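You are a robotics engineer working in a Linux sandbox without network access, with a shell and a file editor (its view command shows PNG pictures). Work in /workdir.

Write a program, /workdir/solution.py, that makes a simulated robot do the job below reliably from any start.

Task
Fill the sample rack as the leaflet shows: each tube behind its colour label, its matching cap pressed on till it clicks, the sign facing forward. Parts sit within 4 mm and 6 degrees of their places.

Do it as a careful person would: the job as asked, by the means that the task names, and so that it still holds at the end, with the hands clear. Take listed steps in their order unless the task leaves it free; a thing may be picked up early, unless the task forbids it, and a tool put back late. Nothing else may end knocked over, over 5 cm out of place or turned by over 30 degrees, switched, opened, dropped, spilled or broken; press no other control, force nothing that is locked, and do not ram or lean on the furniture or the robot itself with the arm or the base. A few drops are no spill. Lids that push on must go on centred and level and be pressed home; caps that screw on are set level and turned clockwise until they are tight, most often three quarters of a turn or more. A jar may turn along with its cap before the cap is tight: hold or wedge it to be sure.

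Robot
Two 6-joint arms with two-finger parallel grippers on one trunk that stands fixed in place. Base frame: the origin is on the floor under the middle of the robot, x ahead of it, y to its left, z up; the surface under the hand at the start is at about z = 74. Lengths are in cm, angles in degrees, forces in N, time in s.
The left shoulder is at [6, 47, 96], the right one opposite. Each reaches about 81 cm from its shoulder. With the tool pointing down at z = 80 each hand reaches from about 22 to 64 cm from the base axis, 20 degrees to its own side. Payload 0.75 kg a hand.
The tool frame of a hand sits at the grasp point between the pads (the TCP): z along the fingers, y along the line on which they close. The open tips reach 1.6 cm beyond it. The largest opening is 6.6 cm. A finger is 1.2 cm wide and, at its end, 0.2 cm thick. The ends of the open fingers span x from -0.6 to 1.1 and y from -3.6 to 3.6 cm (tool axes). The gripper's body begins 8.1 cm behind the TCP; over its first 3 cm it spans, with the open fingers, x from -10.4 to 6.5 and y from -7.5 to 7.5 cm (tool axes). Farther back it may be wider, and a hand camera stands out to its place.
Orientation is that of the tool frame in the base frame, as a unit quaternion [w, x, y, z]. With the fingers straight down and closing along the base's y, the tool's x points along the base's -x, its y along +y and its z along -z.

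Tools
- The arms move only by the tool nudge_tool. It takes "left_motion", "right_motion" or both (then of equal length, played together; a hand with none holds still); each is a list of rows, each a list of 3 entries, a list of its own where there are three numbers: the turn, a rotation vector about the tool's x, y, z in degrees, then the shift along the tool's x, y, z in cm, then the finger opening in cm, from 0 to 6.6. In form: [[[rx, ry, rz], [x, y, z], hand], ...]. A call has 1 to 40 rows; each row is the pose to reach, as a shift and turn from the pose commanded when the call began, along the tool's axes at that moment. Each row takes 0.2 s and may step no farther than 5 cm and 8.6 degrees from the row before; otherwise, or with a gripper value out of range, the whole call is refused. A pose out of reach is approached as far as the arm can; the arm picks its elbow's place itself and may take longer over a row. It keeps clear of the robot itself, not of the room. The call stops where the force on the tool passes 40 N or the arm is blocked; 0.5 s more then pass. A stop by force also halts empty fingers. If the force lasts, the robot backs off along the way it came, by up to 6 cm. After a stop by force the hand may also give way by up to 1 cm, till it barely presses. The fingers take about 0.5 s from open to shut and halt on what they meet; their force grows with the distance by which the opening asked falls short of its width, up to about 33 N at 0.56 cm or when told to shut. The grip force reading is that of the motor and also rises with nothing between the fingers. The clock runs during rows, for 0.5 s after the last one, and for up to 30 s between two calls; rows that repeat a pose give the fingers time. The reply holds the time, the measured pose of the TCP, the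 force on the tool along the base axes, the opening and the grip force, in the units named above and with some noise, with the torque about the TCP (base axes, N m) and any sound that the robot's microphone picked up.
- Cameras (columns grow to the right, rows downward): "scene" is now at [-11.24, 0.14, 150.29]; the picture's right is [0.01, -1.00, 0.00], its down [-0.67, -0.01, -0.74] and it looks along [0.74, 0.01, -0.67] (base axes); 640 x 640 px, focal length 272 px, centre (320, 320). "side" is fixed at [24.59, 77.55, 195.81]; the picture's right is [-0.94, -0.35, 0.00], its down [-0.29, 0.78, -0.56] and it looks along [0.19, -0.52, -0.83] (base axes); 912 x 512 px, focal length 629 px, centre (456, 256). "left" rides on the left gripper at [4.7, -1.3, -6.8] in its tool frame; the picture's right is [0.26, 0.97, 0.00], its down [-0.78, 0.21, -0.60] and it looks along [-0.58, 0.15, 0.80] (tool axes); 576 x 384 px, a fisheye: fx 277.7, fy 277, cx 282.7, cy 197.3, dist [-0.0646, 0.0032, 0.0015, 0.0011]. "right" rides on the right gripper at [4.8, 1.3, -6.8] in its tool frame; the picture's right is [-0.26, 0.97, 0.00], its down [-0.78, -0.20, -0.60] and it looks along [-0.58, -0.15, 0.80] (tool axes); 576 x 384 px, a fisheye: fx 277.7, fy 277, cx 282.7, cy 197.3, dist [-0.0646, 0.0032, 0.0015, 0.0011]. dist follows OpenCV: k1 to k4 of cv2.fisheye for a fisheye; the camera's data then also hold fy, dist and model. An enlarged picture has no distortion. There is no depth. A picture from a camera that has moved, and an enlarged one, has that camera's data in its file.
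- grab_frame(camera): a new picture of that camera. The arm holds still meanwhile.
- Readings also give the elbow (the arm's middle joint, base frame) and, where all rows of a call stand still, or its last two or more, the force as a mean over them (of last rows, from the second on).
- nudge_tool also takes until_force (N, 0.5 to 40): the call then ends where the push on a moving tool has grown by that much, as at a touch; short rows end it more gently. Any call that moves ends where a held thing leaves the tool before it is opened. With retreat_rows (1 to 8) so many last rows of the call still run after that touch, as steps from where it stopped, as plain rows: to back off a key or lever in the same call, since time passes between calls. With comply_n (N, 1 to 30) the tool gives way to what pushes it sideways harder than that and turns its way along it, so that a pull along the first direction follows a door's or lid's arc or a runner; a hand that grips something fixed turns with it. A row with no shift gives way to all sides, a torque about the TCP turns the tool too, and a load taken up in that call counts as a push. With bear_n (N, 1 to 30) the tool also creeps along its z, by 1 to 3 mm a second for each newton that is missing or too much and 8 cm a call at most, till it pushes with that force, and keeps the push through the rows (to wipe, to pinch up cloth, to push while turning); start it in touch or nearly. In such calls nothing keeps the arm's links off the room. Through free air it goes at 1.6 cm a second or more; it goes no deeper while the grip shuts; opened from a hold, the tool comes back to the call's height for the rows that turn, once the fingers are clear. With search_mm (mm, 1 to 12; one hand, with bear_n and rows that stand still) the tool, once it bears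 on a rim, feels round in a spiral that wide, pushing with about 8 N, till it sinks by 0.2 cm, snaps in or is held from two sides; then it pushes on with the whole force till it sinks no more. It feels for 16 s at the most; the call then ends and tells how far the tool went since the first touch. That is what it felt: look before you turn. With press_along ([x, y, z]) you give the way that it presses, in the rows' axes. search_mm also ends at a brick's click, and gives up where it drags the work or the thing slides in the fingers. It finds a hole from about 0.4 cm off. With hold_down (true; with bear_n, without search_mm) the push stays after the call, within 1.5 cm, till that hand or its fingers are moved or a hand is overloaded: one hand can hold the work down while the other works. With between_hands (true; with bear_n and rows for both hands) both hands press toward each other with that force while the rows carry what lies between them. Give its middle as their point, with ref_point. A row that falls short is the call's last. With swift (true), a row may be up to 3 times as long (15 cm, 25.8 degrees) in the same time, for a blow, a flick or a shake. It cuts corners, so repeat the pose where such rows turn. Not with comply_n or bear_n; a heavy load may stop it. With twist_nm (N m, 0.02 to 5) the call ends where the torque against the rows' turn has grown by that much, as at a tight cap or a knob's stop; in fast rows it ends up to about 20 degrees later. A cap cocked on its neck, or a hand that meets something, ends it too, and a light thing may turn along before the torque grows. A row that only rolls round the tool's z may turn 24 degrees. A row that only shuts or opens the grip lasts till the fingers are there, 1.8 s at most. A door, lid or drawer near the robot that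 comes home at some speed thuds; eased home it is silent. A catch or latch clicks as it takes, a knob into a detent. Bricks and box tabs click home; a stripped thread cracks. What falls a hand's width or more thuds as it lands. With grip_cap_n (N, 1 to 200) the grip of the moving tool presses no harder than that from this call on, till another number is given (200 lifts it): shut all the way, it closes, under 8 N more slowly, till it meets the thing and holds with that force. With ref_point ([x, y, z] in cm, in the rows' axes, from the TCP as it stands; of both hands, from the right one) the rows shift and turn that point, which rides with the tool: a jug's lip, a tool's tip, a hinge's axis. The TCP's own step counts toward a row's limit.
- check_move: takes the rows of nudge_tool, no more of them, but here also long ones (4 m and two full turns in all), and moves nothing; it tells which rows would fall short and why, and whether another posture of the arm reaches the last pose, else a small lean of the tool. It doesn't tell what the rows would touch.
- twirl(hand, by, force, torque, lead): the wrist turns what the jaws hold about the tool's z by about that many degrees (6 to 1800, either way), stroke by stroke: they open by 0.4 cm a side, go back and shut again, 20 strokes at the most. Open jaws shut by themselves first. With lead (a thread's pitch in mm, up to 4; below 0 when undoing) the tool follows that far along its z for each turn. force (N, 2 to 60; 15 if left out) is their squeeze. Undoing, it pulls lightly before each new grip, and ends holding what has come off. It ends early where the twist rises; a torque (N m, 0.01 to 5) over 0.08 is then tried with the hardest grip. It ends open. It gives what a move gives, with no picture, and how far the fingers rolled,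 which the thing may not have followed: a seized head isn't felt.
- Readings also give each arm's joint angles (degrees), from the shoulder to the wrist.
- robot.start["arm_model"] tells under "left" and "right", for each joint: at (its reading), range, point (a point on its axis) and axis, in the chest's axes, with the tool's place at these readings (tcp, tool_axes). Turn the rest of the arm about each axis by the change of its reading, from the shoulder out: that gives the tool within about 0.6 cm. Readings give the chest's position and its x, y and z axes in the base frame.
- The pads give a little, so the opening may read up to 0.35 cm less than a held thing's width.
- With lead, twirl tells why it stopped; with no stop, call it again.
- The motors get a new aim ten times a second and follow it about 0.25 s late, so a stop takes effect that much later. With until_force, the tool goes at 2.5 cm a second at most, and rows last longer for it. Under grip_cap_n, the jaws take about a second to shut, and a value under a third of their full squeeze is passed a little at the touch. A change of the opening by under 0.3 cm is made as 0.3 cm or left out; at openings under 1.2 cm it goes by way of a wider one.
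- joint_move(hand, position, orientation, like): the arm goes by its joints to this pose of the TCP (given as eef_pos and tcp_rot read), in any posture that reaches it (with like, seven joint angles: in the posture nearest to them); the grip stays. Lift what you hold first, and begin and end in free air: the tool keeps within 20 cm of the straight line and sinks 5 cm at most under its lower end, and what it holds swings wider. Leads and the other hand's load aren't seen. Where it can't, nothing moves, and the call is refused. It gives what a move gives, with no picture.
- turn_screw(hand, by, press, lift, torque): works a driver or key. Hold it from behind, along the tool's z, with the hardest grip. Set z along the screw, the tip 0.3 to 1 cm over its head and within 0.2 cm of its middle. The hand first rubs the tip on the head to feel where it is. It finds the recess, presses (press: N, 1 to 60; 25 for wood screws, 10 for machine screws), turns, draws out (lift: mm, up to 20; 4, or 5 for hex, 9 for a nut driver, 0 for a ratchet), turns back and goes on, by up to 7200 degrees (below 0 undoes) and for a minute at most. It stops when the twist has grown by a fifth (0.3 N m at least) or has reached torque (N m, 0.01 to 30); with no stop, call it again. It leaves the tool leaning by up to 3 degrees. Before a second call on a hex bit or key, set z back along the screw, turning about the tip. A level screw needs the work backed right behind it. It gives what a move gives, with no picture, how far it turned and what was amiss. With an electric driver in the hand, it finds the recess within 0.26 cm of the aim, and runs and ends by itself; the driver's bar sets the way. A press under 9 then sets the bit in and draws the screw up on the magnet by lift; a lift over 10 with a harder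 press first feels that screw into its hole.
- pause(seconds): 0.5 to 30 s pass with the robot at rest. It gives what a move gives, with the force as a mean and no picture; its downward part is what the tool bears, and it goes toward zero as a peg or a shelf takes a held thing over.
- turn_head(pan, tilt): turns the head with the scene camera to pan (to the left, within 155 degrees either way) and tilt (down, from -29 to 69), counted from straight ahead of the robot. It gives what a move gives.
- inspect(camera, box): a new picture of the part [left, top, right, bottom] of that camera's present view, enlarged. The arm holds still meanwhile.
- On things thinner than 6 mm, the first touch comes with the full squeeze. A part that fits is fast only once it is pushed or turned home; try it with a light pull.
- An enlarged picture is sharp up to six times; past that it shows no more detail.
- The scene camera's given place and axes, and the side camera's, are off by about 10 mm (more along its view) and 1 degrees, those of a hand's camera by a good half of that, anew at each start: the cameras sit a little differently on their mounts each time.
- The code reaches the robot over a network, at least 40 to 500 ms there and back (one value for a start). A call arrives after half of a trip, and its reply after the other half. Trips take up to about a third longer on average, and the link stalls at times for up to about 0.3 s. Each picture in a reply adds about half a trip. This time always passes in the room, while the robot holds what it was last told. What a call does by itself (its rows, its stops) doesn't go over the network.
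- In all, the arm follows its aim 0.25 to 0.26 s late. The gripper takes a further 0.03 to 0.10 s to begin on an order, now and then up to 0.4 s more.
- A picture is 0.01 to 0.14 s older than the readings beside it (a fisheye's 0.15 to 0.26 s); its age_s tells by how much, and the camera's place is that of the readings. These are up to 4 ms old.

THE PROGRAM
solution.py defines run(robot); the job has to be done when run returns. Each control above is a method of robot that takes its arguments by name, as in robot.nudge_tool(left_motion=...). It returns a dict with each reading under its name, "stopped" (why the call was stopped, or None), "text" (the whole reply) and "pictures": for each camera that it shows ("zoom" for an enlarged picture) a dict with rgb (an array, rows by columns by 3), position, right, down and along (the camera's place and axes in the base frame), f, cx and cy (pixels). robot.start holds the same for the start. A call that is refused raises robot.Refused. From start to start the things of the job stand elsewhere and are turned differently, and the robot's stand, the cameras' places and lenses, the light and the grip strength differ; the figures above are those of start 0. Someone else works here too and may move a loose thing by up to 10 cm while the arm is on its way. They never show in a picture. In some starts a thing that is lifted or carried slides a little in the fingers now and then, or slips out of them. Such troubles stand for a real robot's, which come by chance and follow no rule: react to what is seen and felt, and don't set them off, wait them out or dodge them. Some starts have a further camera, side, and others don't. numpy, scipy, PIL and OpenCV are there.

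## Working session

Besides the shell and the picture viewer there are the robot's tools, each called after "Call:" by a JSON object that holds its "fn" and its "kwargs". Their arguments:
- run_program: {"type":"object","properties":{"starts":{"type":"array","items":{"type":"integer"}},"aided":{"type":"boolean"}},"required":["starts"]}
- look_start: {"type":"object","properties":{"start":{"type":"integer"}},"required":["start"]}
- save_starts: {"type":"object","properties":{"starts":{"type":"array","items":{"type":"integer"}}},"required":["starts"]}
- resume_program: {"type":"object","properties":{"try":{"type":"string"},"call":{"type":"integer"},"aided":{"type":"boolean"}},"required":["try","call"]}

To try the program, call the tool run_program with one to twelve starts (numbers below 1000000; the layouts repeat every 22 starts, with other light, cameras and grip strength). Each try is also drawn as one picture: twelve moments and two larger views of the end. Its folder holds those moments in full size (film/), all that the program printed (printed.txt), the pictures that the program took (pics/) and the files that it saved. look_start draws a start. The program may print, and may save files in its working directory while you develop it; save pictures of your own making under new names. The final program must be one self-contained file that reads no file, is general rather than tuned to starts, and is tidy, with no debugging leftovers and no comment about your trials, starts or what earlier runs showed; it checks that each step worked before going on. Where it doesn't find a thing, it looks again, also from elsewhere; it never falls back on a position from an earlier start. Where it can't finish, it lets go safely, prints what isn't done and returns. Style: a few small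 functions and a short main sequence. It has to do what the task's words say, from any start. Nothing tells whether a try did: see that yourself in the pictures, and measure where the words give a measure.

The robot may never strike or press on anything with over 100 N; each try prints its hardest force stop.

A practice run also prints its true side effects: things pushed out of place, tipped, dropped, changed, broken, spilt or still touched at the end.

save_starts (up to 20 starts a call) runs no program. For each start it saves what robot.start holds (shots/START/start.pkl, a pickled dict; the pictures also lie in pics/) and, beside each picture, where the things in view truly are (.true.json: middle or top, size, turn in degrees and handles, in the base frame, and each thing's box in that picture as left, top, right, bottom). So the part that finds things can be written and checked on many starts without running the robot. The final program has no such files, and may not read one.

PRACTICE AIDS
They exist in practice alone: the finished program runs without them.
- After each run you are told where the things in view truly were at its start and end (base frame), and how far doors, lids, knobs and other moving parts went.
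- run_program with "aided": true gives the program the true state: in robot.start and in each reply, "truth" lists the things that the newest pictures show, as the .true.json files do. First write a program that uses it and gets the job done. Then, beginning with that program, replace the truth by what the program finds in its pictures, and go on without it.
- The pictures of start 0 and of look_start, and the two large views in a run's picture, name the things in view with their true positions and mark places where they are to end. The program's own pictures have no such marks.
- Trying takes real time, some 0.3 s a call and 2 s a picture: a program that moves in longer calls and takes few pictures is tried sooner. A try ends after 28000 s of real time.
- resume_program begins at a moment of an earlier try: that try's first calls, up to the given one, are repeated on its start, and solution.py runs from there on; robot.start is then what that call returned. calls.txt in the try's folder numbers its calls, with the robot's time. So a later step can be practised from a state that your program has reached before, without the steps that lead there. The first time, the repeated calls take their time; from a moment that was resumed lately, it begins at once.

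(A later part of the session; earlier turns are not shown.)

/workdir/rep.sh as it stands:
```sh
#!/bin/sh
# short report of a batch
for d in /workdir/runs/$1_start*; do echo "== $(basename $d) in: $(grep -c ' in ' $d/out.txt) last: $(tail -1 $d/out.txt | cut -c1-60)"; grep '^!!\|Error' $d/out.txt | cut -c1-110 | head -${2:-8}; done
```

Call:
{"fn": "run_program", "kwargs": {"starts": [119,120,121,122,123,124,125,126,127,128,129,130], "aided": true}}

```text
start 119: the program ran to its end; ended at 1474 s after 849 calls; force stops 0; side effects: none; picture: runs/054_start119/film.png
truly, at the start (base frame, cm): sample rack middle [55.4, 1.4, 79.9], turned -94.0 degrees; black button tube middle [58.3, 38.0, 78.8], turned -128.0 degrees; red button tube middle [61.9, -26.5, 78.8], turned 12.0 degrees; blue button tube middle [60.1, 21.5, 78.8], turned -57.0 degrees; yellow button tube middle [62.3, -38.5, 78.8], turned -72.0 degrees; green button tube middle [66.1, 37.1, 78.8], turned -120.0 degrees; pink button tube middle [59.0, -32.8, 78.8], turned -110.0 degrees; orange button tube middle [43.0, 7.2, 78.8], turned -100.0 degrees; purple button tube middle [56.8, -19.5, 78.8], turned -76.0 degrees; header sign middle [77.4, 23.0, 79.2], turned -127.0 degrees; black tube cap middle [56.1, -26.2, 75.0], turned 62.0 degrees; red tube cap middle [45.7, 35.5, 75.0], turned -39.0 degrees; blue tube cap middle [37.6, -33.8, 75.0], turned 80.0 degrees; yellow tube cap middle [34.0, 12.6, 75.0], turned -91.0 degrees; green tube cap middle [42.3, -10.0, 75.0], turned 47.0 degrees; pink tube cap middle [40.4, 22.3, 75.0], turned -115.0 degrees
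truly, at the end (base frame, cm): sample rack middle [34.3, -3.8, 79.9], turned -90.0 degrees; black button tube middle [29.7, 7.4, 79.8], turned -125.0 degrees; red button tube middle [29.7, 1.0, 79.8], turned 20.0 degrees; blue button tube middle [29.8, -5.5, 79.8], turned -41.0 degrees; yellow button tube middle [29.8, -12.0, 79.8], turned -55.0 degrees; green button tube middle [36.1, 4.2, 83.0], turned -169.0 degrees; pink button tube middle [36.1, -2.3, 83.0], turned -78.0 degrees; orange button tube middle [36.1, -8.7, 83.0], turned -168.0 degrees; purple button tube middle [36.3, -15.3, 83.0], turned -78.0 degrees; header sign middle [40.6, -3.8, 88.7], turned -90.0 degrees; black tube cap middle [29.7, 7.4, 84.4], turned 82.0 degrees; red tube cap middle [29.7, 1.0, 84.4], turned -90.0 degrees; blue tube cap middle [29.8, -5.5, 84.4], turned 150.0 degrees; yellow tube cap middle [29.8, -12.0, 84.4], turned -162.0 degrees; green tube cap middle [36.1, 4.2, 87.6], turned 67.0 degrees; pink tube cap middle [36.1, -2.3, 87.6], turned -164.0 degrees

start 120: the program ran to its end; ended at 1292 s after 787 calls; force stops 0; side effects: none; picture: runs/054_start120/film.png
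truly, at the start (base frame, cm): sample rack middle [60.3, 10.1, 79.9], turned -77.0 degrees; black button tube middle [58.8, 52.9, 78.8], turned -101.0 degrees; red button tube middle [43.4, -4.3, 78.8], turned -77.0 degrees; blue button tube middle [56.5, 36.6, 78.8], turned -87.0 degrees; yellow button tube middle [58.3, -27.0, 78.8], turned -57.0 degrees; green button tube middle [61.8, 45.0, 78.8], turned 106.0 degrees; pink button tube middle [55.0, -33.3, 78.8], turned -94.0 degrees; orange button tube middle [46.7, 21.2, 78.8], turned -87.0 degrees; purple button tube middle [60.8, -15.6, 78.8], turned 77.0 degrees; header sign middle [76.3, 38.8, 79.2], turned -87.0 degrees; black tube cap middle [39.2, -18.0, 75.0], turned 130.0 degrees; red tube cap middle [50.0, 48.8, 75.0], turned 25.0 degrees; blue tube cap middle [38.9, -31.4, 75.0], turned 46.0 degrees; yellow tube cap middle [43.6, 29.6, 75.0], turned -101.0 degrees; green tube cap middle [51.4, -16.8, 75.0], turned 63.0 degrees; pink tube cap middle [44.7, 37.5, 75.0], turned -29.0 degrees
truly, at the end (base frame, cm): sample rack middle [36.3, -0.8, 79.9], turned -92.0 degrees; black button tube middle [32.2, 10.8, 79.8], turned -125.0 degrees; red button tube middle [32.0, 4.2, 79.8], turned -14.0 degrees; blue button tube middle [31.6, -2.1, 79.8], turned -81.0 degrees; yellow button tube middle [31.4, -8.8, 79.8], turned -50.0 degrees; green button tube middle [38.4, 7.3, 83.0], turned 88.0 degrees; pink button tube middle [38.1, 0.8, 83.0], turned -81.0 degrees; orange button tube middle [37.9, -5.7, 83.0], turned -95.0 degrees; purple button tube middle [37.8, -12.2, 83.0], turned 63.0 degrees; header sign middle [42.6, -0.9, 88.7], turned -92.0 degrees; black tube cap middle [32.2, 10.8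, 84.4], turned 141.0 degrees; red tube cap middle [32.0, 4.2, 84.4], turned -6.0 degrees; blue tube cap middle [31.6, -2.1, 84.4], turned -4.0 degrees; yellow tube cap middle [31.4, -8.8, 84.4], turned -71.0 degrees; green tube cap middle [38.4, 7.3, 87.6], turned 33.0 degrees; pink tube cap middle [38.1, 0.8, 87.6], turned -30.0 degrees

start 121: the program ran to its end; ended at 1464 s after 778 calls; force stops 0; side effects: none; picture: runs/054_start121/film.png
truly, at the start (base frame, cm): sample rack middle [56.2, -1.5, 79.9], turned -92.0 degrees; black button tube middle [63.2, 43.3, 78.8], turned -76.0 degrees; red button tube middle [57.3, -20.4, 78.8], turned -95.0 degrees; blue button tube middle [52.6, 26.6, 78.8], turned -88.0 degrees; yellow button tube middle [58.3, -33.3, 78.8], turned -83.0 degrees; green button tube middle [52.1, 37.8, 78.8], turned -121.0 degrees; pink button tube middle [54.6, -37.8, 78.8], turned -3.0 degrees; orange button tube middle [55.8, 21.9, 78.8], turned -104.0 degrees; purple button tube middle [51.7, -27.4, 78.8], turned -110.0 degrees; header sign middle [62.0, 29.5, 79.2], turned -89.0 degrees; black tube cap middle [33.2, -18.6, 75.0], turned 107.0 degrees; red tube cap middle [40.1, 32.4, 75.0], turned -48.0 degrees; blue tube cap middle [35.3, -39.5, 75.0], turned -145.0 degrees; yellow tube cap middle [41.5, 17.8, 75.0], turned -104.0 degrees; green tube cap middle [39.6, -16.2, 75.0], turned 67.0 degrees; pink tube cap middle [34.8, 23.6, 75.0], turned 131.0 degrees
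truly, at the end (base frame, cm): sample rack middle [34.7, -1.1, 79.9], turned -91.0 degrees; black button tube middle [30.4, 10.3, 79.8], turned -28.0 degrees; red button tube middle [30.2, 3.7, 79.8], turned -101.0 degrees; blue button tube middle [30.2, -2.6, 79.8], turned -79.0 degrees; yellow button tube middle [30.1, -9.2, 79.8], turned -65.0 degrees; green button tube middle [36.7, 7.0, 83.0], turned -124.0 degrees; pink button tube middle [36.6, 0.4, 83.0], turned 12.0 degrees; orange button tube middle [36.5, -6.0, 83.0], turned -101.0 degrees; purple button tube middle [36.6, -12.6, 83.0], turned -101.0 degrees; header sign middle [41.1, -1.2, 88.7], turned -91.0 degrees; black tube cap middle [30.4, 10.3, 84.4], turned 57.0 degrees; red tube cap middle [30.2, 3.7, 84.4], turned -38.0 degrees; blue tube cap middle [30.2, -2.6, 84.4], turned 156.0 degrees; yellow tube cap middle [30.1, -9.2, 84.4], turned -173.0 degrees; green tube cap middle [36.7, 7.0, 87.6], turned 106.0 degrees; pink tube cap middle [36.6, 0.4, 87.6], turned 70.0 degrees

start 122: the program ran to its end; ended at 1226 s after 794 calls; force stops 0; side effects: none; picture: runs/054_start122/film.png
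truly, at the start (base frame, cm): sample rack middle [58.6, -10.9, 79.9], turned -90.0 degrees; black button tube middle [40.2, 22.6, 78.8], turned -100.0 degrees; red button tube middle [43.1, -24.6, 78.8], turned -67.0 degrees; blue button tube middle [62.1, 12.1, 78.8], turned -111.0 degrees; yellow button tube middle [61.0, -41.5, 78.8], turned -122.0 degrees; green button tube middle [59.8, 20.3, 78.8], turned -96.0 degrees; pink button tube middle [54.1, -52.7, 78.8], turned -63.0 degrees; orange button tube middle [53.4, 9.8, 78.8], turned -111.0 degrees; purple button tube middle [64.3, -32.0, 78.8], turned -56.0 degrees; header sign middle [72.8, 17.9, 79.2], turned -129.0 degrees; black tube cap middle [32.8, -25.1, 75.0], turned 143.0 degrees; red tube cap middle [51.6, 26.5, 75.0], turned -4.0 degrees; blue tube cap middle [33.9, -38.3, 75.0], turned 146.0 degrees; yellow tube cap middle [47.2, 4.5, 75.0], turned -56.0 degrees; green tube cap middle [40.6, -30.2, 75.0], turned 57.0 degrees; pink tube cap middle [38.9, 8.5, 75.0], turned -179.0 degrees
truly, at the end (base frame, cm): sample rack middle [36.5, -2.1, 79.9], turned -91.0 degrees; black button tube middle [32.3, 9.3, 79.8], turned -79.0 degrees; red button tube middle [32.0, 2.8, 79.8], turned -13.0 degrees; blue button tube middle [32.0, -3.7, 79.8], turned -80.0 degrees; yellow button tube middle [31.7, -10.1, 79.8], turned -102.0 degrees; green button tube middle [38.5, 6.0, 83.0], turned -79.0 degrees; pink button tube middle [38.4, -0.6, 83.0], turned -32.0 degrees; orange button tube middle [38.2, -7.0, 83.0], turned -164.0 degrees; purple button tube middle [38.2, -13.6, 83.0], turned -57.0 degrees; header sign middle [42.8, -2.1, 88.7], turned -91.0 degrees; black tube cap middle [32.3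, 9.3, 84.4], turned 53.0 degrees; red tube cap middle [32.0, 2.8, 84.4], turned 14.0 degrees; blue tube cap middle [32.0, -3.7, 84.4], turned -125.0 degrees; yellow tube cap middle [31.7, -10.1, 84.4], turned -59.0 degrees; green tube cap middle [38.5, 6.0, 87.6], turned 31.0 degrees; pink tube cap middle [38.4, -0.6, 87.6], turned -158.0 degrees

start 123: the program ran to its end; ended at 1225 s after 759 calls; force stops 0; side effects: none; picture: runs/054_start123/film.png
truly, at the start (base frame, cm): sample rack middle [50.9, -0.6, 79.9], turned 155.0 degrees; black button tube middle [61.9, 42.3, 78.8], turned -117.0 degrees; red button tube middle [58.4, -23.6, 78.8], turned -122.0 degrees; blue button tube middle [61.2, 17.0, 78.8], turned 106.0 degrees; yellow button tube middle [58.5, -31.4, 78.8], turned 101.0 degrees; green button tube middle [57.9, 31.1, 78.8], turned -90.0 degrees; pink button tube middle [50.9, -34.8, 78.8], turned -73.0 degrees; orange button tube middle [51.5, 21.2, 78.8], turned -117.0 degrees; purple button tube middle [52.7, -18.0, 78.8], turned -107.0 degrees; header sign middle [66.7, 30.9, 79.2], turned -88.0 degrees; black tube cap middle [39.6, -27.7, 75.0], turned 120.0 degrees; red tube cap middle [35.1, 32.9, 75.0], turned -34.0 degrees; blue tube cap middle [41.6, -39.6, 75.0], turned -151.0 degrees; yellow tube cap middle [38.0, 18.9, 75.0], turned -30.0 degrees; green tube cap middle [51.4, -24.0, 75.0], turned 93.0 degrees; pink tube cap middle [47.2, 33.0, 75.0], turned -24.0 degrees
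truly, at the end (base frame, cm): sample rack middle [34.8, -2.4, 79.9], turned -91.0 degrees; black button tube middle [30.5, 9.0, 79.8], turned -125.0 degrees; red button tube middle [30.4, 2.5, 79.8], turned -148.0 degrees; blue button tube middle [30.2, -3.9, 79.8], turned 123.0 degrees; yellow button tube middle [30.1, -10.4, 79.8], turned 114.0 degrees; green button tube middle [36.7, 5.8, 83.0], turned -80.0 degrees; pink button tube middle [36.6, -0.8, 83.0], turned -79.0 degrees; orange button tube middle [36.5, -7.3, 83.0], turned -71.0 degrees; purple button tube middle [36.5, -13.8, 83.0], turned -79.0 degrees; header sign middle [41.1, -2.4, 88.7], turned -91.0 degrees; black tube cap middle [30.5, 9.0, 84.4], turned -92.0 degrees; red tube cap middle [30.4, 2.5, 84.4], turned -4.0 degrees; blue tube cap middle [30.2, -3.9, 84.4], turned 168.0 degrees; yellow tube cap middle [30.1, -10.4, 84.4], turned -98.0 degrees; green tube cap middle [36.7, 5.8, 87.6], turned 113.0 degrees; pink tube cap middle [36.6, -0.8, 87.6], turned 4.0 degrees

start 124: the program ran to its end; ended at 1178 s after 750 calls; force stops 0; side effects: none; picture: runs/054_start124/film.png
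truly, at the start (base frame, cm): sample rack middle [56.5, -0.7, 79.9], turned -100.0 degrees; black button tube middle [58.0, 44.9, 78.8], turned -177.0 degrees; red button tube middle [63.5, -24.3, 78.8], turned -66.0 degrees; blue button tube middle [53.7, 27.9, 78.8], turned -55.0 degrees; yellow button tube middle [58.2, -31.6, 78.8], turned -67.0 degrees; green button tube middle [52.5, 34.2, 78.8], turned -79.0 degrees; pink button tube middle [58.1, -40.6, 78.8], turned -115.0 degrees; orange button tube middle [42.8, 12.5, 78.8], turned -70.0 degrees; purple button tube middle [41.1, -13.3, 78.8], turned -119.0 degrees; header sign middle [63.6, 32.8, 79.2], turned -65.0 degrees; black tube cap middle [55.4, -25.2, 75.0], turned 118.0 degrees; red tube cap middle [36.2, 28.8, 75.0], turned 15.0 degrees; blue tube cap middle [34.8, -40.1, 75.0], turned -155.0 degrees; yellow tube cap middle [42.2, 20.6, 75.0], turned -88.0 degrees; green tube cap middle [47.8, -20.9, 75.0], turned 66.0 degrees; pink tube cap middle [46.7, 30.3, 75.0], turned -63.0 degrees
truly, at the end (base frame, cm): sample rack middle [36.1, -0.5, 79.9], turned -88.0 degrees; black button tube middle [31.2, 10.7, 79.8], turned -158.0 degrees; red button tube middle [31.4, 4.1, 79.8], turned -54.0 degrees; blue button tube middle [31.7, -2.4, 79.8], turned -31.0 degrees; yellow button tube middle [31.9, -8.9, 79.8], turned -54.0 degrees; green button tube middle [37.7, 7.7, 83.0], turned -54.0 degrees; pink button tube middle [37.8, 1.1, 83.0], turned -98.0 degrees; orange button tube middle [38.1, -5.4, 83.0], turned -71.0 degrees; purple button tube middle [38.5, -11.9, 83.0], turned -127.0 degrees; header sign middle [42.4, -0.2, 88.7], turned -88.0 degrees; black tube cap middle [31.2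, 10.7, 84.4], turned 117.0 degrees; red tube cap middle [31.4, 4.1, 84.4], turned 45.0 degrees; blue tube cap middle [31.7, -2.4, 84.4], turned 143.0 degrees; yellow tube cap middle [31.9, -8.9, 84.4], turned -58.0 degrees; green tube cap middle [37.7, 7.7, 87.6], turned 57.0 degrees; pink tube cap middle [37.8, 1.1, 87.6], turned -94.0 degrees

start 125: the program ran to its end; ended at 1291 s after 843 calls; force stops 0; side effects: none; picture: runs/054_start125/film.png
truly, at the start (base frame, cm): sample rack middle [58.9, 8.9, 79.9], turned -93.0 degrees; black button tube middle [39.2, 44.2, 78.8], turned -23.0 degrees; red button tube middle [56.9, -9.7, 78.8], turned -82.0 degrees; blue button tube middle [57.8, 38.0, 78.8], turned -92.0 degrees; yellow button tube middle [63.1, -23.8, 78.8], turned -114.0 degrees; green button tube middle [51.6, 40.1, 78.8], turned -116.0 degrees; pink button tube middle [57.5, -22.8, 78.8], turned 14.0 degrees; orange button tube middle [59.5, 28.8, 78.8], turned -53.0 degrees; purple button tube middle [51.4, -11.7, 78.8], turned -54.0 degrees; header sign middle [70.5, 40.6, 79.2], turned -82.0 degrees; black tube cap middle [36.7, -16.5, 75.0], turned 118.0 degrees; red tube cap middle [52.0, 46.1, 75.0], turned 17.0 degrees; blue tube cap middle [42.7, -33.9, 75.0], turned 159.0 degrees; yellow tube cap middle [42.9, 29.2, 75.0], turned -87.0 degrees; green tube cap middle [32.2, 1.8, 75.0], turned 97.0 degrees; pink tube cap middle [41.7, 37.1, 75.0], turned -132.0 degrees
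truly, at the end (base frame, cm): sample rack middle [35.2, -2.1, 79.9], turned -94.0 degrees; black button tube middle [31.3, 9.6, 79.8], turned -58.0 degrees; red button tube middle [31.0, 3.1, 79.8], turned -37.0 degrees; blue button tube middle [30.6, -3.4, 79.8], turned -86.0 degrees; yellow button tube middle [30.1, -9.9, 79.8], turned -118.0 degrees; green button tube middle [37.5, 6.0, 83.0], turned -118.0 degrees; pink button tube middle [37.1, -0.6, 83.0], turned 8.0 degrees; orange button tube middle [36.7, -7.1, 83.0], turned -64.0 degrees; purple button tube middle [36.4, -13.6, 83.0], turned -64.0 degrees; header sign middle [41.5, -2.3, 88.7], turned -94.0 degrees; black tube cap middle [31.3, 9.6, 84.4], turned 100.0 degrees; red tube cap middle [31.0, 3.1, 84.4], turned 17.0 degrees; blue tube cap middle [30.6, -3.4, 84.4], turned -161.0 degrees; yellow tube cap middle [30.1, -9.9, 84.4], turned -177.0 degrees; green tube cap middle [37.5, 6.0, 87.6], turned 3.0 degrees; pink tube cap middle [37.1, -0.6, 87.6], turned 98.0 degrees

start 126: the program ran to its end; ended at 1265 s after 806 calls; force stops 0; side effects: none; picture: runs/054_start126/film.png
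truly, at the start (base frame, cm): sample rack middle [55.0, -5.9, 79.9], turned 5.0 degrees; black button tube middle [51.1, 41.9, 78.8], turned 155.0 degrees; red button tube middle [59.2, -23.5, 78.8], turned -122.0 degrees; blue button tube middle [37.6, 19.1, 78.8], turned 133.0 degrees; yellow button tube middle [62.1, -29.4, 78.8], turned -95.0 degrees; green button tube middle [55.8, 30.7, 78.8], turned -114.0 degrees; pink button tube middle [63.9, -37.9, 78.8], turned -80.0 degrees; orange button tube middle [44.4, 13.7, 78.8], turned -92.0 degrees; purple button tube middle [64.6, -22.2, 78.8], turned -104.0 degrees; header sign middle [75.6, 18.1, 79.2], turned -103.0 degrees; black tube cap middle [51.8, -26.4, 75.0], turned 95.0 degrees; red tube cap middle [55.2, 20.0, 75.0], turned 28.0 degrees; blue tube cap middle [32.6, -28.8, 75.0], turned 152.0 degrees; yellow tube cap middle [56.1, 8.8, 75.0], turned -127.0 degrees; green tube cap middle [33.0, -12.2, 75.0], turned 56.0 degrees; pink tube cap middle [36.7, 24.3, 75.0], turned -88.0 degrees
truly, at the end (base frame, cm): sample rack middle [34.4, -2.2, 79.9], turned -85.0 degrees; black button tube middle [29.0, 8.7, 79.8], turned 167.0 degrees; red button tube middle [29.6, 2.2, 79.8], turned -73.0 degrees; blue button tube middle [30.0, -4.2, 79.8], turned 174.0 degrees; yellow button tube middle [30.5, -10.7, 79.8], turned -81.0 degrees; green button tube middle [35.6, 6.1, 83.0], turned -112.0 degrees; pink button tube middle [36.1, -0.4, 83.0], turned -74.0 degrees; orange button tube middle [36.6, -6.9, 83.0], turned -138.0 degrees; purple button tube middle [37.3, -13.5, 83.0], turned -119.0 degrees; header sign middle [40.6, -1.7, 88.7], turned -85.0 degrees; black tube cap middle [29.0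, 8.7, 84.4], turned 86.0 degrees; red tube cap middle [29.6, 2.2, 84.4], turned -2.0 degrees; blue tube cap middle [30.0, -4.2, 84.4], turned 113.0 degrees; yellow tube cap middle [30.5, -10.7, 84.4], turned -126.0 degrees; green tube cap middle [35.6, 6.1, 87.6], turned 127.0 degrees; pink tube cap middle [36.1, -0.4, 87.6], turned -122.0 degrees

start 127: the program ran to its end; ended at 1372 s after 812 calls; force stops 0; side effects: none; picture: runs/054_start127/film.png
truly, at the start (base frame, cm): sample rack middle [58.6, -10.2, 79.9], turned -87.0 degrees; black button tube middle [64.3, 28.5, 78.8], turned -153.0 degrees; red button tube middle [56.1, -29.7, 78.8], turned -88.0 degrees; blue button tube middle [63.0, 9.7, 78.8], turned 66.0 degrees; yellow button tube middle [64.8, -35.7, 78.8], turned -64.0 degrees; green button tube middle [59.1, 18.6, 78.8], turned -75.0 degrees; pink button tube middle [55.7, -44.9, 78.8], turned -98.0 degrees; orange button tube middle [53.1, 13.0, 78.8], turned 40.0 degrees; purple button tube middle [56.4, -38.8, 78.8], turned -123.0 degrees; header sign middle [74.6, 16.9, 79.2], turned -102.0 degrees; black tube cap middle [36.4, -34.2, 75.0], turned 108.0 degrees; red tube cap middle [36.9, 22.9, 75.0], turned -31.0 degrees; blue tube cap middle [32.9, -47.4, 75.0], turned -172.0 degrees; yellow tube cap middle [39.9, 7.1, 75.0], turned -74.0 degrees; green tube cap middle [43.9, -21.0, 75.0], turned 94.0 degrees; pink tube cap middle [44.6, 15.4, 75.0], turned -43.0 degrees
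truly, at the end (base frame, cm): sample rack middle [36.0, -1.4, 79.9], turned -86.0 degrees; black button tube middle [30.7, 9.7, 79.8], turned -131.0 degrees; red button tube middle [31.1, 3.2, 79.8], turned -75.0 degrees; blue button tube middle [31.6, -3.3, 79.8], turned 110.0 degrees; yellow button tube middle [32.1, -9.8, 79.8], turned -35.0 degrees; green button tube middle [37.3, 6.8, 83.0], turned -43.0 degrees; pink button tube middle [37.7, 0.4, 83.0], turned -111.0 degrees; orange button tube middle [38.1, -6.2, 83.0], turned 88.0 degrees; purple button tube middle [38.7, -12.6, 83.0], turned -105.0 degrees; header sign middle [42.2, -0.8, 88.7], turned -86.0 degrees; black tube cap middle [30.7, 9.7, 84.4], turned -157.0 degrees; red tube cap middle [31.1, 3.2, 84.4], turned -72.0 degrees; blue tube cap middle [31.6, -3.3, 84.4], turned 134.0 degrees; yellow tube cap middle [32.1, -9.8, 84.4], turned -102.0 degrees; green tube cap middle [37.3, 6.8, 87.6], turned 145.0 degrees; pink tube cap middle [37.7, 0.4, 87.6], turned -57.0 degrees

start 128: the program ran to its end; ended at 1351 s after 901 calls; force stops 0; side effects: none; picture: runs/054_start128/film.png
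truly, at the start (base frame, cm): sample rack middle [63.7, -10.8, 79.9], turned -79.0 degrees; black button tube middle [60.2, 25.3, 78.8], turned -97.0 degrees; red button tube middle [47.3, -21.4, 78.8], turned -85.0 degrees; blue button tube middle [44.9, 5.3, 78.8], turned -113.0 degrees; yellow button tube middle [64.0, -34.6, 78.8], turned -88.0 degrees; green button tube middle [58.7, 10.5, 78.8], turned -110.0 degrees; pink button tube middle [53.8, -49.6, 78.8], turned -116.0 degrees; orange button tube middle [50.5, -1.6, 78.8], turned -71.0 degrees; purple button tube middle [64.6, -39.7, 78.8], turned -128.0 degrees; header sign middle [70.4, 20.1, 79.2], turned -126.0 degrees; black tube cap middle [39.9, -28.8, 75.0], turned 73.0 degrees; red tube cap middle [52.7, 11.5, 75.0], turned 51.0 degrees; blue tube cap middle [55.8, -37.4, 75.0], turned 178.0 degrees; yellow tube cap middle [36.7, 4.6, 75.0], turned -66.0 degrees; green tube cap middle [49.8, -34.8, 75.0], turned 41.0 degrees; pink tube cap middle [33.3, 11.4, 75.0], turned -90.0 degrees
truly, at the end (base frame, cm): sample rack middle [36.0, -2.6, 79.9], turned -92.0 degrees; black button tube middle [31.9, 8.9, 79.8], turned -90.0 degrees; red button tube middle [31.7, 2.4, 79.8], turned -103.0 degrees; blue button tube middle [31.4, -4.0, 79.8], turned -72.0 degrees; yellow button tube middle [31.2, -10.6, 79.8], turned -81.0 degrees; green button tube middle [38.2, 5.5, 83.0], turned -102.0 degrees; pink button tube middle [37.9, -1.1, 83.0], turned -80.0 degrees; orange button tube middle [37.6, -7.6, 83.0], turned -77.0 degrees; purple button tube middle [37.5, -14.1, 83.0], turned -171.0 degrees; header sign middle [42.4, -2.8, 88.7], turned -92.0 degrees; black tube cap middle [31.9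, 8.9, 84.4], turned 44.0 degrees; red tube cap middle [31.7, 2.4, 84.4], turned 139.0 degrees; blue tube cap middle [31.4, -4.0, 84.4], turned -162.0 degrees; yellow tube cap middle [31.2, -10.6, 84.4], turned 165.0 degrees; green tube cap middle [38.2, 5.5, 87.6], turned 122.0 degrees; pink tube cap middle [37.9, -1.1, 87.6], turned -72.0 degrees

start 129: the program ran to its end; ended at 1342 s after 824 calls; force stops 0; side effects: none; picture: runs/054_start129/film.png
truly, at the start (base frame, cm): sample rack middle [53.7, -1.3, 79.9], turned -88.0 degrees; black button tube middle [65.3, 37.8, 78.8], turned -74.0 degrees; red button tube middle [42.0, -13.3, 78.8], turned -108.0 degrees; blue button tube middle [49.9, 26.4, 78.8], turned -68.0 degrees; yellow button tube middle [52.6, -32.8, 78.8], turned 135.0 degrees; green button tube middle [62.2, 24.7, 78.8], turned -76.0 degrees; pink button tube middle [59.1, -35.6, 78.8], turned -93.0 degrees; orange button tube middle [66.2, 11.0, 78.8], turned -108.0 degrees; purple button tube middle [54.2, -20.8, 78.8], turned -60.0 degrees; header sign middle [74.3, 30.1, 79.2], turned -118.0 degrees; black tube cap middle [41.1, -27.8, 75.0], turned 75.0 degrees; red tube cap middle [34.8, 32.7, 75.0], turned -13.0 degrees; blue tube cap middle [53.7, -43.8, 75.0], turned 167.0 degrees; yellow tube cap middle [35.1, 10.4, 75.0], turned -120.0 degrees; green tube cap middle [45.1, -21.6, 75.0], turned 68.0 degrees; pink tube cap middle [45.9, 18.6, 75.0], turned -166.0 degrees
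truly, at the end (base frame, cm): sample rack middle [36.8, -3.3, 79.9], turned -90.0 degrees; black button tube middle [32.2, 8.0, 79.8], turned -78.0 degrees; red button tube middle [32.2, 1.6, 79.8], turned -78.0 degrees; blue button tube middle [32.4, -4.9, 79.8], turned -65.0 degrees; yellow button tube middle [32.3, -11.5, 79.8], turned 146.0 degrees; green button tube middle [38.6, 5.0, 83.0], turned -73.0 degrees; pink button tube middle [38.6, -1.5, 83.0], turned -65.0 degrees; orange button tube middle [38.7, -8.2, 83.0], turned -90.0 degrees; purple button tube middle [38.9, -14.7, 83.0], turned -79.0 degrees; header sign middle [43.0, -3.2, 88.7], turned -90.0 degrees; black tube cap middle [32.2, 8.0, 84.4], turned 25.0 degrees; red tube cap middle [32.2, 1.6, 84.4], turned 16.0 degrees; blue tube cap middle [32.4, -4.9, 84.4], turned -165.0 degrees; yellow tube cap middle [32.3, -11.5, 84.4], turned -91.0 degrees; green tube cap middle [38.6, 5.0, 87.6], turned 37.0 degrees; pink tube cap middle [38.6, -1.5, 87.6], turned -137.0 degrees

start 130: the program ran to its end; ended at 1348 s after 867 calls; force stops 0; side effects: none; picture: runs/054_start130/film.png
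truly, at the start (base frame, cm): sample rack middle [56.1, 3.0, 79.9], turned 5.0 degrees; black button tube middle [56.5, 43.9, 78.8], turned -61.0 degrees; red button tube middle [60.2, -16.8, 78.8], turned -83.0 degrees; blue button tube middle [39.6, 21.4, 78.8], turned -134.0 degrees; yellow button tube middle [59.2, -27.3, 78.8], turned -120.0 degrees; green button tube middle [51.1, 33.6, 78.8], turned 44.0 degrees; pink button tube middle [56.1, -33.8, 78.8], turned -91.0 degrees; orange button tube middle [46.9, 15.1, 78.8], turned -107.0 degrees; purple button tube middle [51.9, -17.6, 78.8], turned 116.0 degrees; header sign middle [61.2, 26.1, 79.2], turned -75.0 degrees; black tube cap middle [34.9, -16.2, 75.0], turned 84.0 degrees; red tube cap middle [51.3, 25.7, 75.0], turned 0.0 degrees; blue tube cap middle [34.9, -40.6, 75.0], turned 168.0 degrees; yellow tube cap middle [36.3, 11.1, 75.0], turned -125.0 degrees; green tube cap middle [41.9, -22.9, 75.0], turned 104.0 degrees; pink tube cap middle [39.0, 28.4, 75.0], turned -64.0 degrees
truly, at the end (base frame, cm): sample rack middle [34.9, -0.3, 79.9], turned -93.0 degrees; black button tube middle [30.9, 11.4, 79.8], turned -71.0 degrees; red button tube middle [30.6, 4.7, 79.8], turned -83.0 degrees; blue button tube middle [30.3, -1.7, 79.8], turned -94.0 degrees; yellow button tube middle [29.9, -8.2, 79.8], turned -105.0 degrees; green button tube middle [37.2, 7.7, 83.0], turned 53.0 degrees; pink button tube middle [36.8, 1.2, 83.0], turned -81.0 degrees; orange button tube middle [36.5, -5.3, 83.0], turned -95.0 degrees; purple button tube middle [36.3, -11.7, 83.0], turned 122.0 degrees; header sign middle [41.2, -0.5, 88.7], turned -93.0 degrees; black tube cap middle [30.9, 11.4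, 84.4], turned 134.0 degrees; red tube cap middle [30.6, 4.7, 84.4], turned 18.0 degrees; blue tube cap middle [30.3, -1.7, 84.4], turned 159.0 degrees; yellow tube cap middle [29.9, -8.2, 84.4], turned 144.0 degrees; green tube cap middle [37.2, 7.7, 87.6], turned 43.0 degrees; pink tube cap middle [36.8, 1.2, 87.6], turned -44.0 degrees
```

```bash
cd /workdir && ./rep.sh 054 && cat runs/054*/mem.txt | tr '\n' ' '
```

```text
== 054_start119 in: 17 last: !! #849 The rack is filled.
!! #56 the hands have seen too little of the rack
!! #111 the hands have seen too little of the rack
!! #849 The rack is filled.
== 054_start120 in: 18 last: !! #787 The rack is filled.
!! #787 The rack is filled.
== 054_start121 in: 18 last: !! #778 The rack is filled.
!! #778 The rack is filled.
== 054_start122 in: 17 last: !! #794 The rack is filled.
!! #362 the black tube has been moved
!! #794 The rack is filled.
== 054_start123 in: 18 last: !! #759 The rack is filled.
!! #583 the black cap does not go home
!! #759 The rack is filled.
== 054_start124 in: 17 last: !! #750 The rack is filled.
!! #750 The rack is filled.
== 054_start125 in: 17 last: !! #843 The rack is filled.
!! #512 the purple cap has been moved
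!! #843 The rack is filled.
== 054_start126 in: 18 last: !! #806 The rack is filled.
!! #714 the yellow cap does not go home
!! #806 The rack is filled.
== 054_start127 in: 18 last: !! #812 The rack is filled.
!! #86 the yellow cap has been moved
!! #812 The rack is filled.
== 054_start128 in: 17 last: !! #901 The rack is filled.
!! #717 the yellow cap has been moved
!! #901 The rack is filled.
== 054_start129 in: 18 last: !! #824 The rack is filled.
!! #824 The rack is filled.
== 054_start130 in: 17 last: !! #867 The rack is filled.
!! #432 the rack is not where it was
!! #867 The rack is filled.
400 MB 66 s 411 MB 53 s 395 MB 53 s 397 MB 56 s 406 MB 51 s 397 MB 51 s 410 MB 53 s 407 MB 56 s 402 MB 52 s 398 MB 59 s 493 MB 55 s 414 MB 63 s 
```

```bash
cd /workdir && cat src/a_geometry.py src/d_view.py src/f_find.py
```

```text
import itertools

import cv2
import numpy as np
from scipy.optimize import least_squares, linear_sum_assignment
from scipy.spatial.transform import Rotation

X, Y, Z = np.eye(3)


# ---------------------------------------------------------------- frames

def turn(axis, degrees):
    return cv2.Rodrigues(np.radians(degrees) * np.asarray(axis, float))[0]


def frame(rotation=np.eye(3), position=(0, 0, 0)):
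    pose = np.eye(4)
    pose[:3, :3], pose[:3, 3] = rotation, position
    return pose


def shift(vector):
    return frame(position=vector)


def inverse(pose):
    return frame(pose[:3, :3].T, -pose[:3, :3].T @ pose[:3, 3])


def apply(pose, points):
    return np.asarray(points) @ pose[:3, :3].T + pose[:3, 3]


def twist(vector):
    """The pose for a rotation vector (degrees) followed by a shift (cm)."""
    return frame(turn(vector[:3], 1), vector[3:6])


def untwist(pose):
    return np.r_[Rotation.from_matrix(pose[:3, :3]).as_rotvec(degrees=True), pose[:3, 3]]


def norm(vectors):
    return np.linalg.norm(vectors, axis=-1)


def unit(vectors):
    return vectors / (norm(vectors)[..., None] + 1e-12)


def wrap(degrees):
    return (degrees + 180) % 360 - 180


def bearing(vector):
    return np.degrees(np.arctan2(vector[1], vector[0]))


def angle(a, b):
    return np.degrees(np.arccos(np.clip(unit(a) @ unit(b), -1, 1)))


def between(start, end, share):
    step = untwist(inverse(start) @ end)
    return start @ twist(step * share)


def leaning(azimuth, tilt):
    """Tool axes with the fingers leaning from straight down toward an azimuth."""
    return turn(Z, azimuth) @ turn(Y, 180 - tilt)


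# ---------------------------------------------------------------- pictures

TABLE_GRID = np.array([(x, y, TABLE) for x in np.arange(24, 72, 1.5) for y in np.arange(-48, 49, 1.5)])
HUES = [(120, 25, 0.3), (-24, 14, 0.33), (19, 8, 0.6), (-86, 18, 0.28),
        (0, 1, 1), (0, 6.5, 0.5), (-134, 14, 0.42), (50, 10, 0.6)]
CONTRASTS = np.array([[0.2, -0.4, -1], [-0.5, -0.35, -0.15], [0, 0.4, 0.6]])


def ramp(values, low, high):
    return np.clip((values - low) / (high - low), 0, 1)


def picture_layers(rgb):
    """For a picture balanced on the table: the share of each of the COLOURS, then the layers from WOOD to BLUISH."""
    hue, saturation, value = cv2.split(cv2.cvtColor(rgb, cv2.COLOR_RGB2HSV))
    layers = [ramp(abs(wrap(hue - middle)), 1.4 * width, width) * ramp(saturation, 0, full)
              for middle, width, full in HUES]
    layers[ORANGE] *= ramp(hue - 8 * value, 20, 16)
    layers[BLACK], grey = (ramp(value, light, light - 0.55) * ramp(saturation, 0.26, 0.16) for light in (0.75, 0.85))
    contrasts = np.float32(rgb @ CONTRASTS.T) / (blur(rgb.mean(2), 3)[..., None] + 0.06)
    bare = ramp(value, 0.55, 0.7) * ramp(saturation, 0.13, 0.08)
    vivid = layers[ORANGE] * ramp(saturation * value, 0.15, 0.7)
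    bluish = ramp(abs(wrap(hue + 125)), 63, 45) * ramp(saturation, 0, 0.3)
    return [*layers, *cv2.split(contrasts), bare, vivid, grey, ramp(value, 0.75, 0.35), bluish]


def camera_pose(picture):
    axes = np.array([picture["right"], picture["down"], picture["along"]]).T
    return frame(Rotation.from_matrix(axes).as_matrix(), picture["position"])


def blur(image, sigma):
    return cv2.GaussianBlur(image, (0, 0), sigma)


def sample(image, pixels):
    flat = np.float32(pixels).reshape(-1, 2)
    padded = np.resize(flat, (len(flat) // 512 + 1, 512, 2))
    values = cv2.remap(image, padded, None, cv2.INTER_LINEAR, borderMode=cv2.BORDER_REPLICATE)
    return values.reshape(-1, *image.shape[2:])[:len(flat)].reshape(pixels.shape[:-1] + image.shape[2:])


class View:
    """An enlarged picture, its camera's true pose, and the hand that stands in it, if any."""

    def __init__(self, picture, pose, white=None, hand=None, opening=0):
        self.pose, self.hand, self.opening = pose, hand, opening
        self.focal, self.centre = picture["f"], np.array([picture["cx"], picture["cy"]]) - 0.5
        self.size = np.array(picture["rgb"].shape[1::-1])
        rgb = blur(np.float32(picture["rgb"]), 0.7)
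        self.white = self.table_colour(rgb) if white is None else white
        self.rgb = rgb / self.white
        self.layers = picture_layers(self.rgb)

    def table_colour(self, rgb):
        colours = sample(rgb, self.pixels(TABLE_GRID[self.sees(TABLE_GRID)]))
        ranked = colours[np.argsort(colours.min(1))]
        return np.median(ranked[int(0.5 * len(ranked)):int(0.85 * len(ranked))], 0)

    @property
    def eye(self):
        return self.pose[:3, 3]

    def pixels(self, points):
        local = apply(inverse(self.pose), points)
        return local[..., :2] / np.maximum(local[..., 2:], 1e-3) * self.focal + self.centre

    def sees(self, points, border=2):
        """Which points lie in the picture and not behind a finger."""
        pixels = self.pixels(points)
        seen = ((pixels > border) & (pixels < self.size - 1 - border)).all(-1)
        if self.hand is not None:
            eye = apply(inverse(self.hand), self.eye)
            ray = apply(inverse(self.hand), points) - eye
            for x, tip in ((1.3, 1.0), (0.9, 1.9), (0.45, 1.85), (0, 1.8), (-0.4, 1.8), (-0.9, -0.5), (-1.7, -2.5)):
                share = (x - eye[0]) / np.minimum(ray[..., 0], -1e-6)
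                y, z = eye[1] + share * ray[..., 1], eye[2] + share * ray[..., 2]
                seen &= (share > 1) | (z > tip) | (abs(y) < self.opening / 2 - 0.15)
        return seen

    def trace(self, outline, pose, border):
        """The visible edges of an outline at a pose, with their pixels and inward normals."""
        edges = outline(apply(inverse(pose), self.eye))
        edges = edges[self.sees(apply(pose, edges[:, :3]), border)]
        pixels, ahead, inside = (self.pixels(apply(pose, edges[:, :3] + 0.01 * step))
                                 for step in (0, edges[:, 3:6], edges[:, 6:9]))
        normals = unit(ahead - pixels)[:, ::-1] * [-1, 1]
        return edges, pixels, normals * np.sign((normals * (inside - pixels)).sum(1))[:, None]

    def profiles(self, edges, pixels, normals, steps):
        """Each edge's layer along its normal."""
        spots = pixels[:, None] + steps[:, None] * normals[:, None]
        values = np.zeros(spots.shape[:2])
        for layer in set(edges[:, 9]):
            rows, image = edges[:, 9] == layer, self.layers[int(layer)]
            values[rows] = np.mean([sample(image, spots[rows] + aside * normals[rows, None, ::-1] * [-1, 1])
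                                    for aside in (-1, 0, 1)], 0)
        return values

    def match(self, outline, pose, pivot, reach, grain):
        """For each edge point: how many grains off the picture's edge lies, how clear it is, how a twist moves it."""
        edges, pixels, normals = self.trace(outline, pose, grain * (reach + 2))
        steps = np.arange(-reach - 1.5, reach + 1.6, 0.5)
        values = self.profiles(edges, pixels, grain * normals, steps)
        rise, steps = values[:, 4:] - values[:, :-4], steps[2:-2]
        best = np.argmax(np.minimum(rise, 0.6 + 0.2 * rise) * (1 - 0.3 * (steps / reach) ** 2), 1)
        best = best.clip(1, len(steps) - 2)
        before, peak, after = (rise[np.arange(len(rise)), best + i] for i in (-1, 0, 1))
        offsets = steps[best] + np.clip((before - after) / np.minimum(before - 2 * peak + after, -1e-6), -1, 1) / 4
        points = apply(inverse(pivot) @ pose, edges[:, :3])
        slopes = [((self.pixels(apply(pivot @ twist(1e-3 * way), points)) - pixels) * normals).sum(1) * 1e3
                  for way in np.eye(6)]
        return np.c_[offsets, np.clip(peak / 0.3 - 0.3, 0, 1), np.transpose(slopes) / grain]


def fit(views, outline, guess, spread, pivot=np.eye(4), reaches=(10, 6, 4, 3, 2, 2), grain=1):
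    """Moves a pose till its outline lies on the pictures' edges; `spread` is how far it may twist about `pivot`.

    Gives the pose, the share of the outline that was found, and the twist's information matrix.
    """
    prior, total = np.diag(1 / (np.array(spread, float) + 1e-4) ** 2), np.zeros(6)
    for reach in reaches:
        place = guess @ pivot @ twist(total)
        found = np.vstack([view.match(outline, place @ inverse(pivot), place, reach, grain) for view in views])
        offsets, clear, slopes, step = found[:, 0], found[:, 1], found[:, 2:], np.zeros(6)
        for width in np.maximum(reach / np.arange(2, 7), 0.5):
            weights = clear / (1 + ((offsets - slopes @ step) / width) ** 2) ** 2
            information = slopes.T @ (slopes * weights[:, None])
            step = np.linalg.solve(information + prior, slopes.T @ (weights * offsets) - prior @ total)
        total = untwist(twist(total) @ twist(step))
    support = np.sum((clear > 0.3) & (abs(offsets - slopes @ step) < reach / 2)) / max(len(found), 20)
    return guess @ pivot @ twist(total) @ inverse(pivot), support, information


def align(view, outline, guess, pivot, ranges, sigma):
    """Among a grid of twists about `pivot`, the best score of an outline on the picture's edges, and its pose."""
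    edges, _, normals = view.trace(outline, guess, -20)
    twists = np.stack(np.meshgrid(*ranges), -1).reshape(-1, 6).astype(float)
    rotations, scores = Rotation.from_rotvec(twists[:, :3], degrees=True).as_matrix(), np.zeros(len(twists))
    for layer in set(edges[:, 9]):
        rows, image = edges[:, 9] == layer, blur(view.layers[int(layer)], sigma)
        for some in np.array_split(np.arange(len(twists)), len(twists) // 500 + 1):
            points = apply(inverse(pivot), edges[rows, :3]) @ rotations[some].transpose(0, 2, 1)
            pixels = view.pixels(apply(guess @ pivot, points + twists[some, None, 3:]))
            inner, outer = (sample(image, pixels + way * normals[rows]) for way in (sigma, -sigma))
            scores[some] += np.clip(inner - outer, -0.15, 0.4).sum(1)
    return scores.max(), guess @ pivot @ twist(twists[scores.argmax()]) @ inverse(pivot)


def span(limit, step):
    return step * np.arange(-round(limit / step), round(limit / step) + 1)


# ---------------------------------------------------------------- finding things

ON_TABLE = [0, 0, 10, 3, 3, 0]


def search_table(view, outline, centre, extent, yaws, height_error=0):
    """The pose on the table, around a centre, at which an outline is best found, and the share found."""
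    scale = view.focal / norm(view.eye - centre)
    ranges = [0, 0, 0, span(extent[0], 1.2), span(extent[1], 1.2), 0]
    found = [align(view, outline, frame(turn(Z, yaw), centre), frame(turn(Z, -yaw)), ranges, 0.6 * scale)
             for yaw in yaws]
    reaches = (int(1.5 * scale), int(scale), 5, 3, 2, 2)
    fits = [fit([view], outline, pose, [1, 1, 10, 3, 3, height_error], reaches=reaches)[:2]
            for _, pose in sorted(found, key=lambda pair: -pair[0])[:3]]
    pose, support = max(fits, key=lambda pair: pair[1])
    return frame(turn(Z, bearing(pose[:3, 0])), [*pose[:2, 3], centre[2]]), support


def probes(view, part, middles, axis):
    """Pixels inside and just outside a part's silhouette, were it at each of these places; -9 where unseen."""
    rays = unit(middles - view.eye)
    aside = unit(np.cross(axis, rays))
    upward, end = np.cross(rays, aside), part.radius * abs(rays @ axis)[:, None]
    inside = [(0.4 * i * part.radius, j, 0) for i in (-1, 1) for j in (-0.7, -0.35, 0, 0.35, 0.7)]
    outside = [(i * (part.radius + 0.7), j, 0) for i in (-1, 1) for j in (-0.5, 0, 0.5)] + [(0, -1, -0.7), (0, 1, 0.7)]
    points = np.array([middles + i * aside + j * part.height / 2 * axis + (j * end + beyond) * upward
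                       for i, j, beyond in inside + outside])
    return np.where(view.sees(points)[..., None], view.pixels(points), -9)


def blot(view, image, points):
    """Blanks what some points span in a view."""
    if apply(inverse(view.pose), points)[:, 2].min() > 1:
        cv2.fillConvexPoly(image, cv2.convexHull(np.int32(view.pixels(points).clip(-5000, 5000))), 0)


def closed(image, size):
    return cv2.morphologyEx(image, cv2.MORPH_CLOSE, np.ones((size, size)))


def evidence(view, part, pixels, others):
    """How well the probes show the part's colour inside only; `others` are point sets that hide or mimic it."""
    colour = ramp(view.layers[part.layer], 0.25, 0.65)
    if part.layer == BLACK:
        value = view.rgb.max(2)
        colour = np.minimum(colour, ramp(value / (closed(value, 45) + 1e-3), 0.6, 0.35))
    colour = closed(colour, 5)
    for points in others:
        blot(view, colour, points)
    seen, shown = pixels[..., 0] > 0, sample(colour, pixels)
    inside = ((shown[:10] - sample(view.layers[BARE] * (1 - colour), pixels[:10])) * seen[:10]).mean(0)
    return inside - 1.5 * (shown[10:] * seen[10:]).mean(0)
```

```bash
cd /workdir && head -45 runs/054_start119/out.txt | cut -c1-170; grep -h sightings runs/05[0-4]*/out.txt | awk '{print $3","$4}' | sort | uniq -c | sort -k1nr | head -30 | tr '\n' ';'
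```

```text
#2 == wake_up play [0.00 0.00 0.00 0.00] [0.00 0.00 0.00 0.00]
#13 track [0.00]
#13 search 0.9309262166405023
#56 sightings 2 8
!! #56 the hands have seen too little of the rack
#60 == wake_up play [0.21 -0.15 -0.18 0.30] [0.09 -0.03 -0.20 0.29]
#111 sightings 4 16
!! #111 the hands have seen too little of the rack
#115 == wake_up play [0.37 0.03 -0.16 0.28] [0.37 -0.23 -0.23 0.14]
#162 sightings 6 24
#162 == set_up_rack play [0.28 -0.08 -0.17 0.24] [0.23 -0.05 -0.26 0.14]
#165 survey 3 rack [55.62 2.12] -93.4 true [55.40 1.40] -94
#167 rack [55.58 2.28 74.06] yaw -93.4 lean 0.1 sup 0.78
#167 locate orange tube [43.14 7.76] moved [0.74 0.46] sup 1.00 vs true [0.14 0.56]
#169 rack [55.59 2.27 74.07] yaw -93.4 lean 0.0 sup 0.80
#169 locate orange tube [43.14 7.74] moved [-0.00 -0.02] sup 1.00 vs true [0.14 0.54]
#172 hold l orange tube tilt 14 w 2.55 fit [0.03 -0.05 0.26] sup 0.98 gain 1.3 true-mine [0.36 -0.46 0.07] tilt 1 vs 0
#176 hold l orange tube tilt 14 w 2.55 fit [0.06 -0.01 0.22] sup 0.88 gain 0.4 true-mine [0.39 -0.10 0.01] tilt 1 vs 0
#186 survey 3 rack [55.62 2.12] -93.4 true [55.40 1.40] -94
#188 rack [55.36 2.12 74.09] yaw -93.1 lean 0.4 sup 0.92
#188 locate green cap [42.61 -9.49] moved [0.21 0.01] sup 1.00 vs true [0.31 0.51]
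#190 rack [55.30 2.13 74.11] yaw -93.2 lean 0.2 sup 0.97
#190 locate green cap [42.57 -9.47] moved [-0.04 0.03] sup 1.00 vs true [0.27 0.53]
#195 hold r green cap tilt 14 w 3.05 fit [-0.06 -0.07 0.01] sup 1.00 gain 0.0 true-mine [-0.44 -0.40 0.07] tilt 0 vs 0
#199 hold r green cap tilt 14 w 3.05 fit [0.01 -0.05 -0.04] sup 1.00 gain 0.0 true-mine [-0.14 -0.90 0.20] tilt 1 vs 0
#209 survey 3 rack [55.62 2.12] -93.4 true [55.40 1.40] -94
#211 rack [55.51 2.38 74.23] yaw -93.0 lean 0.5 sup 0.69
#211 locate yellow cap [34.17 13.22] moved [0.17 0.32] sup 1.00 vs true [0.17 0.62]
#213 rack [55.50 2.39 74.12] yaw -93.1 lean 0.7 sup 0.94
#213 locate yellow cap [34.09 13.17] moved [-0.08 -0.05] sup 1.00 vs true [0.09 0.57]
#221 hold l yellow cap tilt 14 w 3.08 fit [0.13 -0.01 0.06] sup 0.90 gain -0.0 true-mine [0.24 -0.43 -0.01] tilt 0 vs 0
#225 hold l yellow cap tilt 14 w 3.08 fit [0.24 0.04 -0.01] sup 0.93 gain -0.0 true-mine [0.28 -0.56 0.04] tilt 1 vs 0
#236 survey 3 rack [55.62 2.12] -93.4 true [55.40 1.40] -94
#238 rack [55.49 2.15 74.10] yaw -93.4 lean 0.1 sup 0.88
#240 rack [55.48 2.16 74.13] yaw -93.4 lean 0.2 sup 0.76
#242 pin l tilt 16 [-0.02 -0.19 0.27] [-13.8, 12.6, 3.7] [55.4, 1.4, 79.9] -94.0 0 
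#243 pin l tilt 16 [0.81 -0.07 0.06] [18.7, -12.5, 3.0] [55.4, 1.4, 79.9] -94.0 0 
#244 pin l tilt 16 [0.66 0.50 0.10] [25.8, -15.6, -0.5] [54.6, 1.7, 79.9] -93.0 0 
#245 pin l tilt 16 [0.76 0.65 0.24] [25.4, -9.0, 0.3] [53.8, 1.7, 79.9] -91.0 0 
#246 pin l tilt 16 [0.32 0.46 0.19] [23.9, -6.0, 3.5] [52.8, 1.6, 79.9] -88.0 0 
#247 pin l tilt 16 [-0.06 0.15 0.27] [24.7, -9.4, -2.2] [50.8, 1.2, 79.9] -84.0 0 
#248 pin l tilt 16 [0.17 -0.06 0.36] [21.8, -4.5, 1.4] [49.5, 0.9, 79.9] -80.0 0 
#249 pin l tilt 16 [-0.05 -0.20 0.41] [22.3, -6.5, 3.6] [47.6, 0.7, 79.9] -76.0 0 
#250 pin l tilt 16 [-0.01 -0.13 0.53] [23.2, -9.2, 2.8] [45.9, 0.6, 79.9] -73.0 0 
#251 pin l tilt 16 [0.00 0.07 0.60] [22.2, -9.2, 1.7] [44.2, 0.5, 79.9] -70.0 0 
     26 8,8;     22 14,14;      5 14,13;      4 13,14;      4 6,8;      4 7,8;      3 12,14;      3 8,5;      3 8,7;      2 11,13;      2 13,12;      2 16,8;      2 22,11;      2 6,5;      2 7,3;      1 10,16;      1 11,12;      1 11,30;      1 13,10;      1 14,10;      1 14,12;      1 14,7;      1 14,8;      1 16,10;      1 16,22;      1 16,4;      1 16,6;      1 16,9;      1 17,14;      1 17,19;
```

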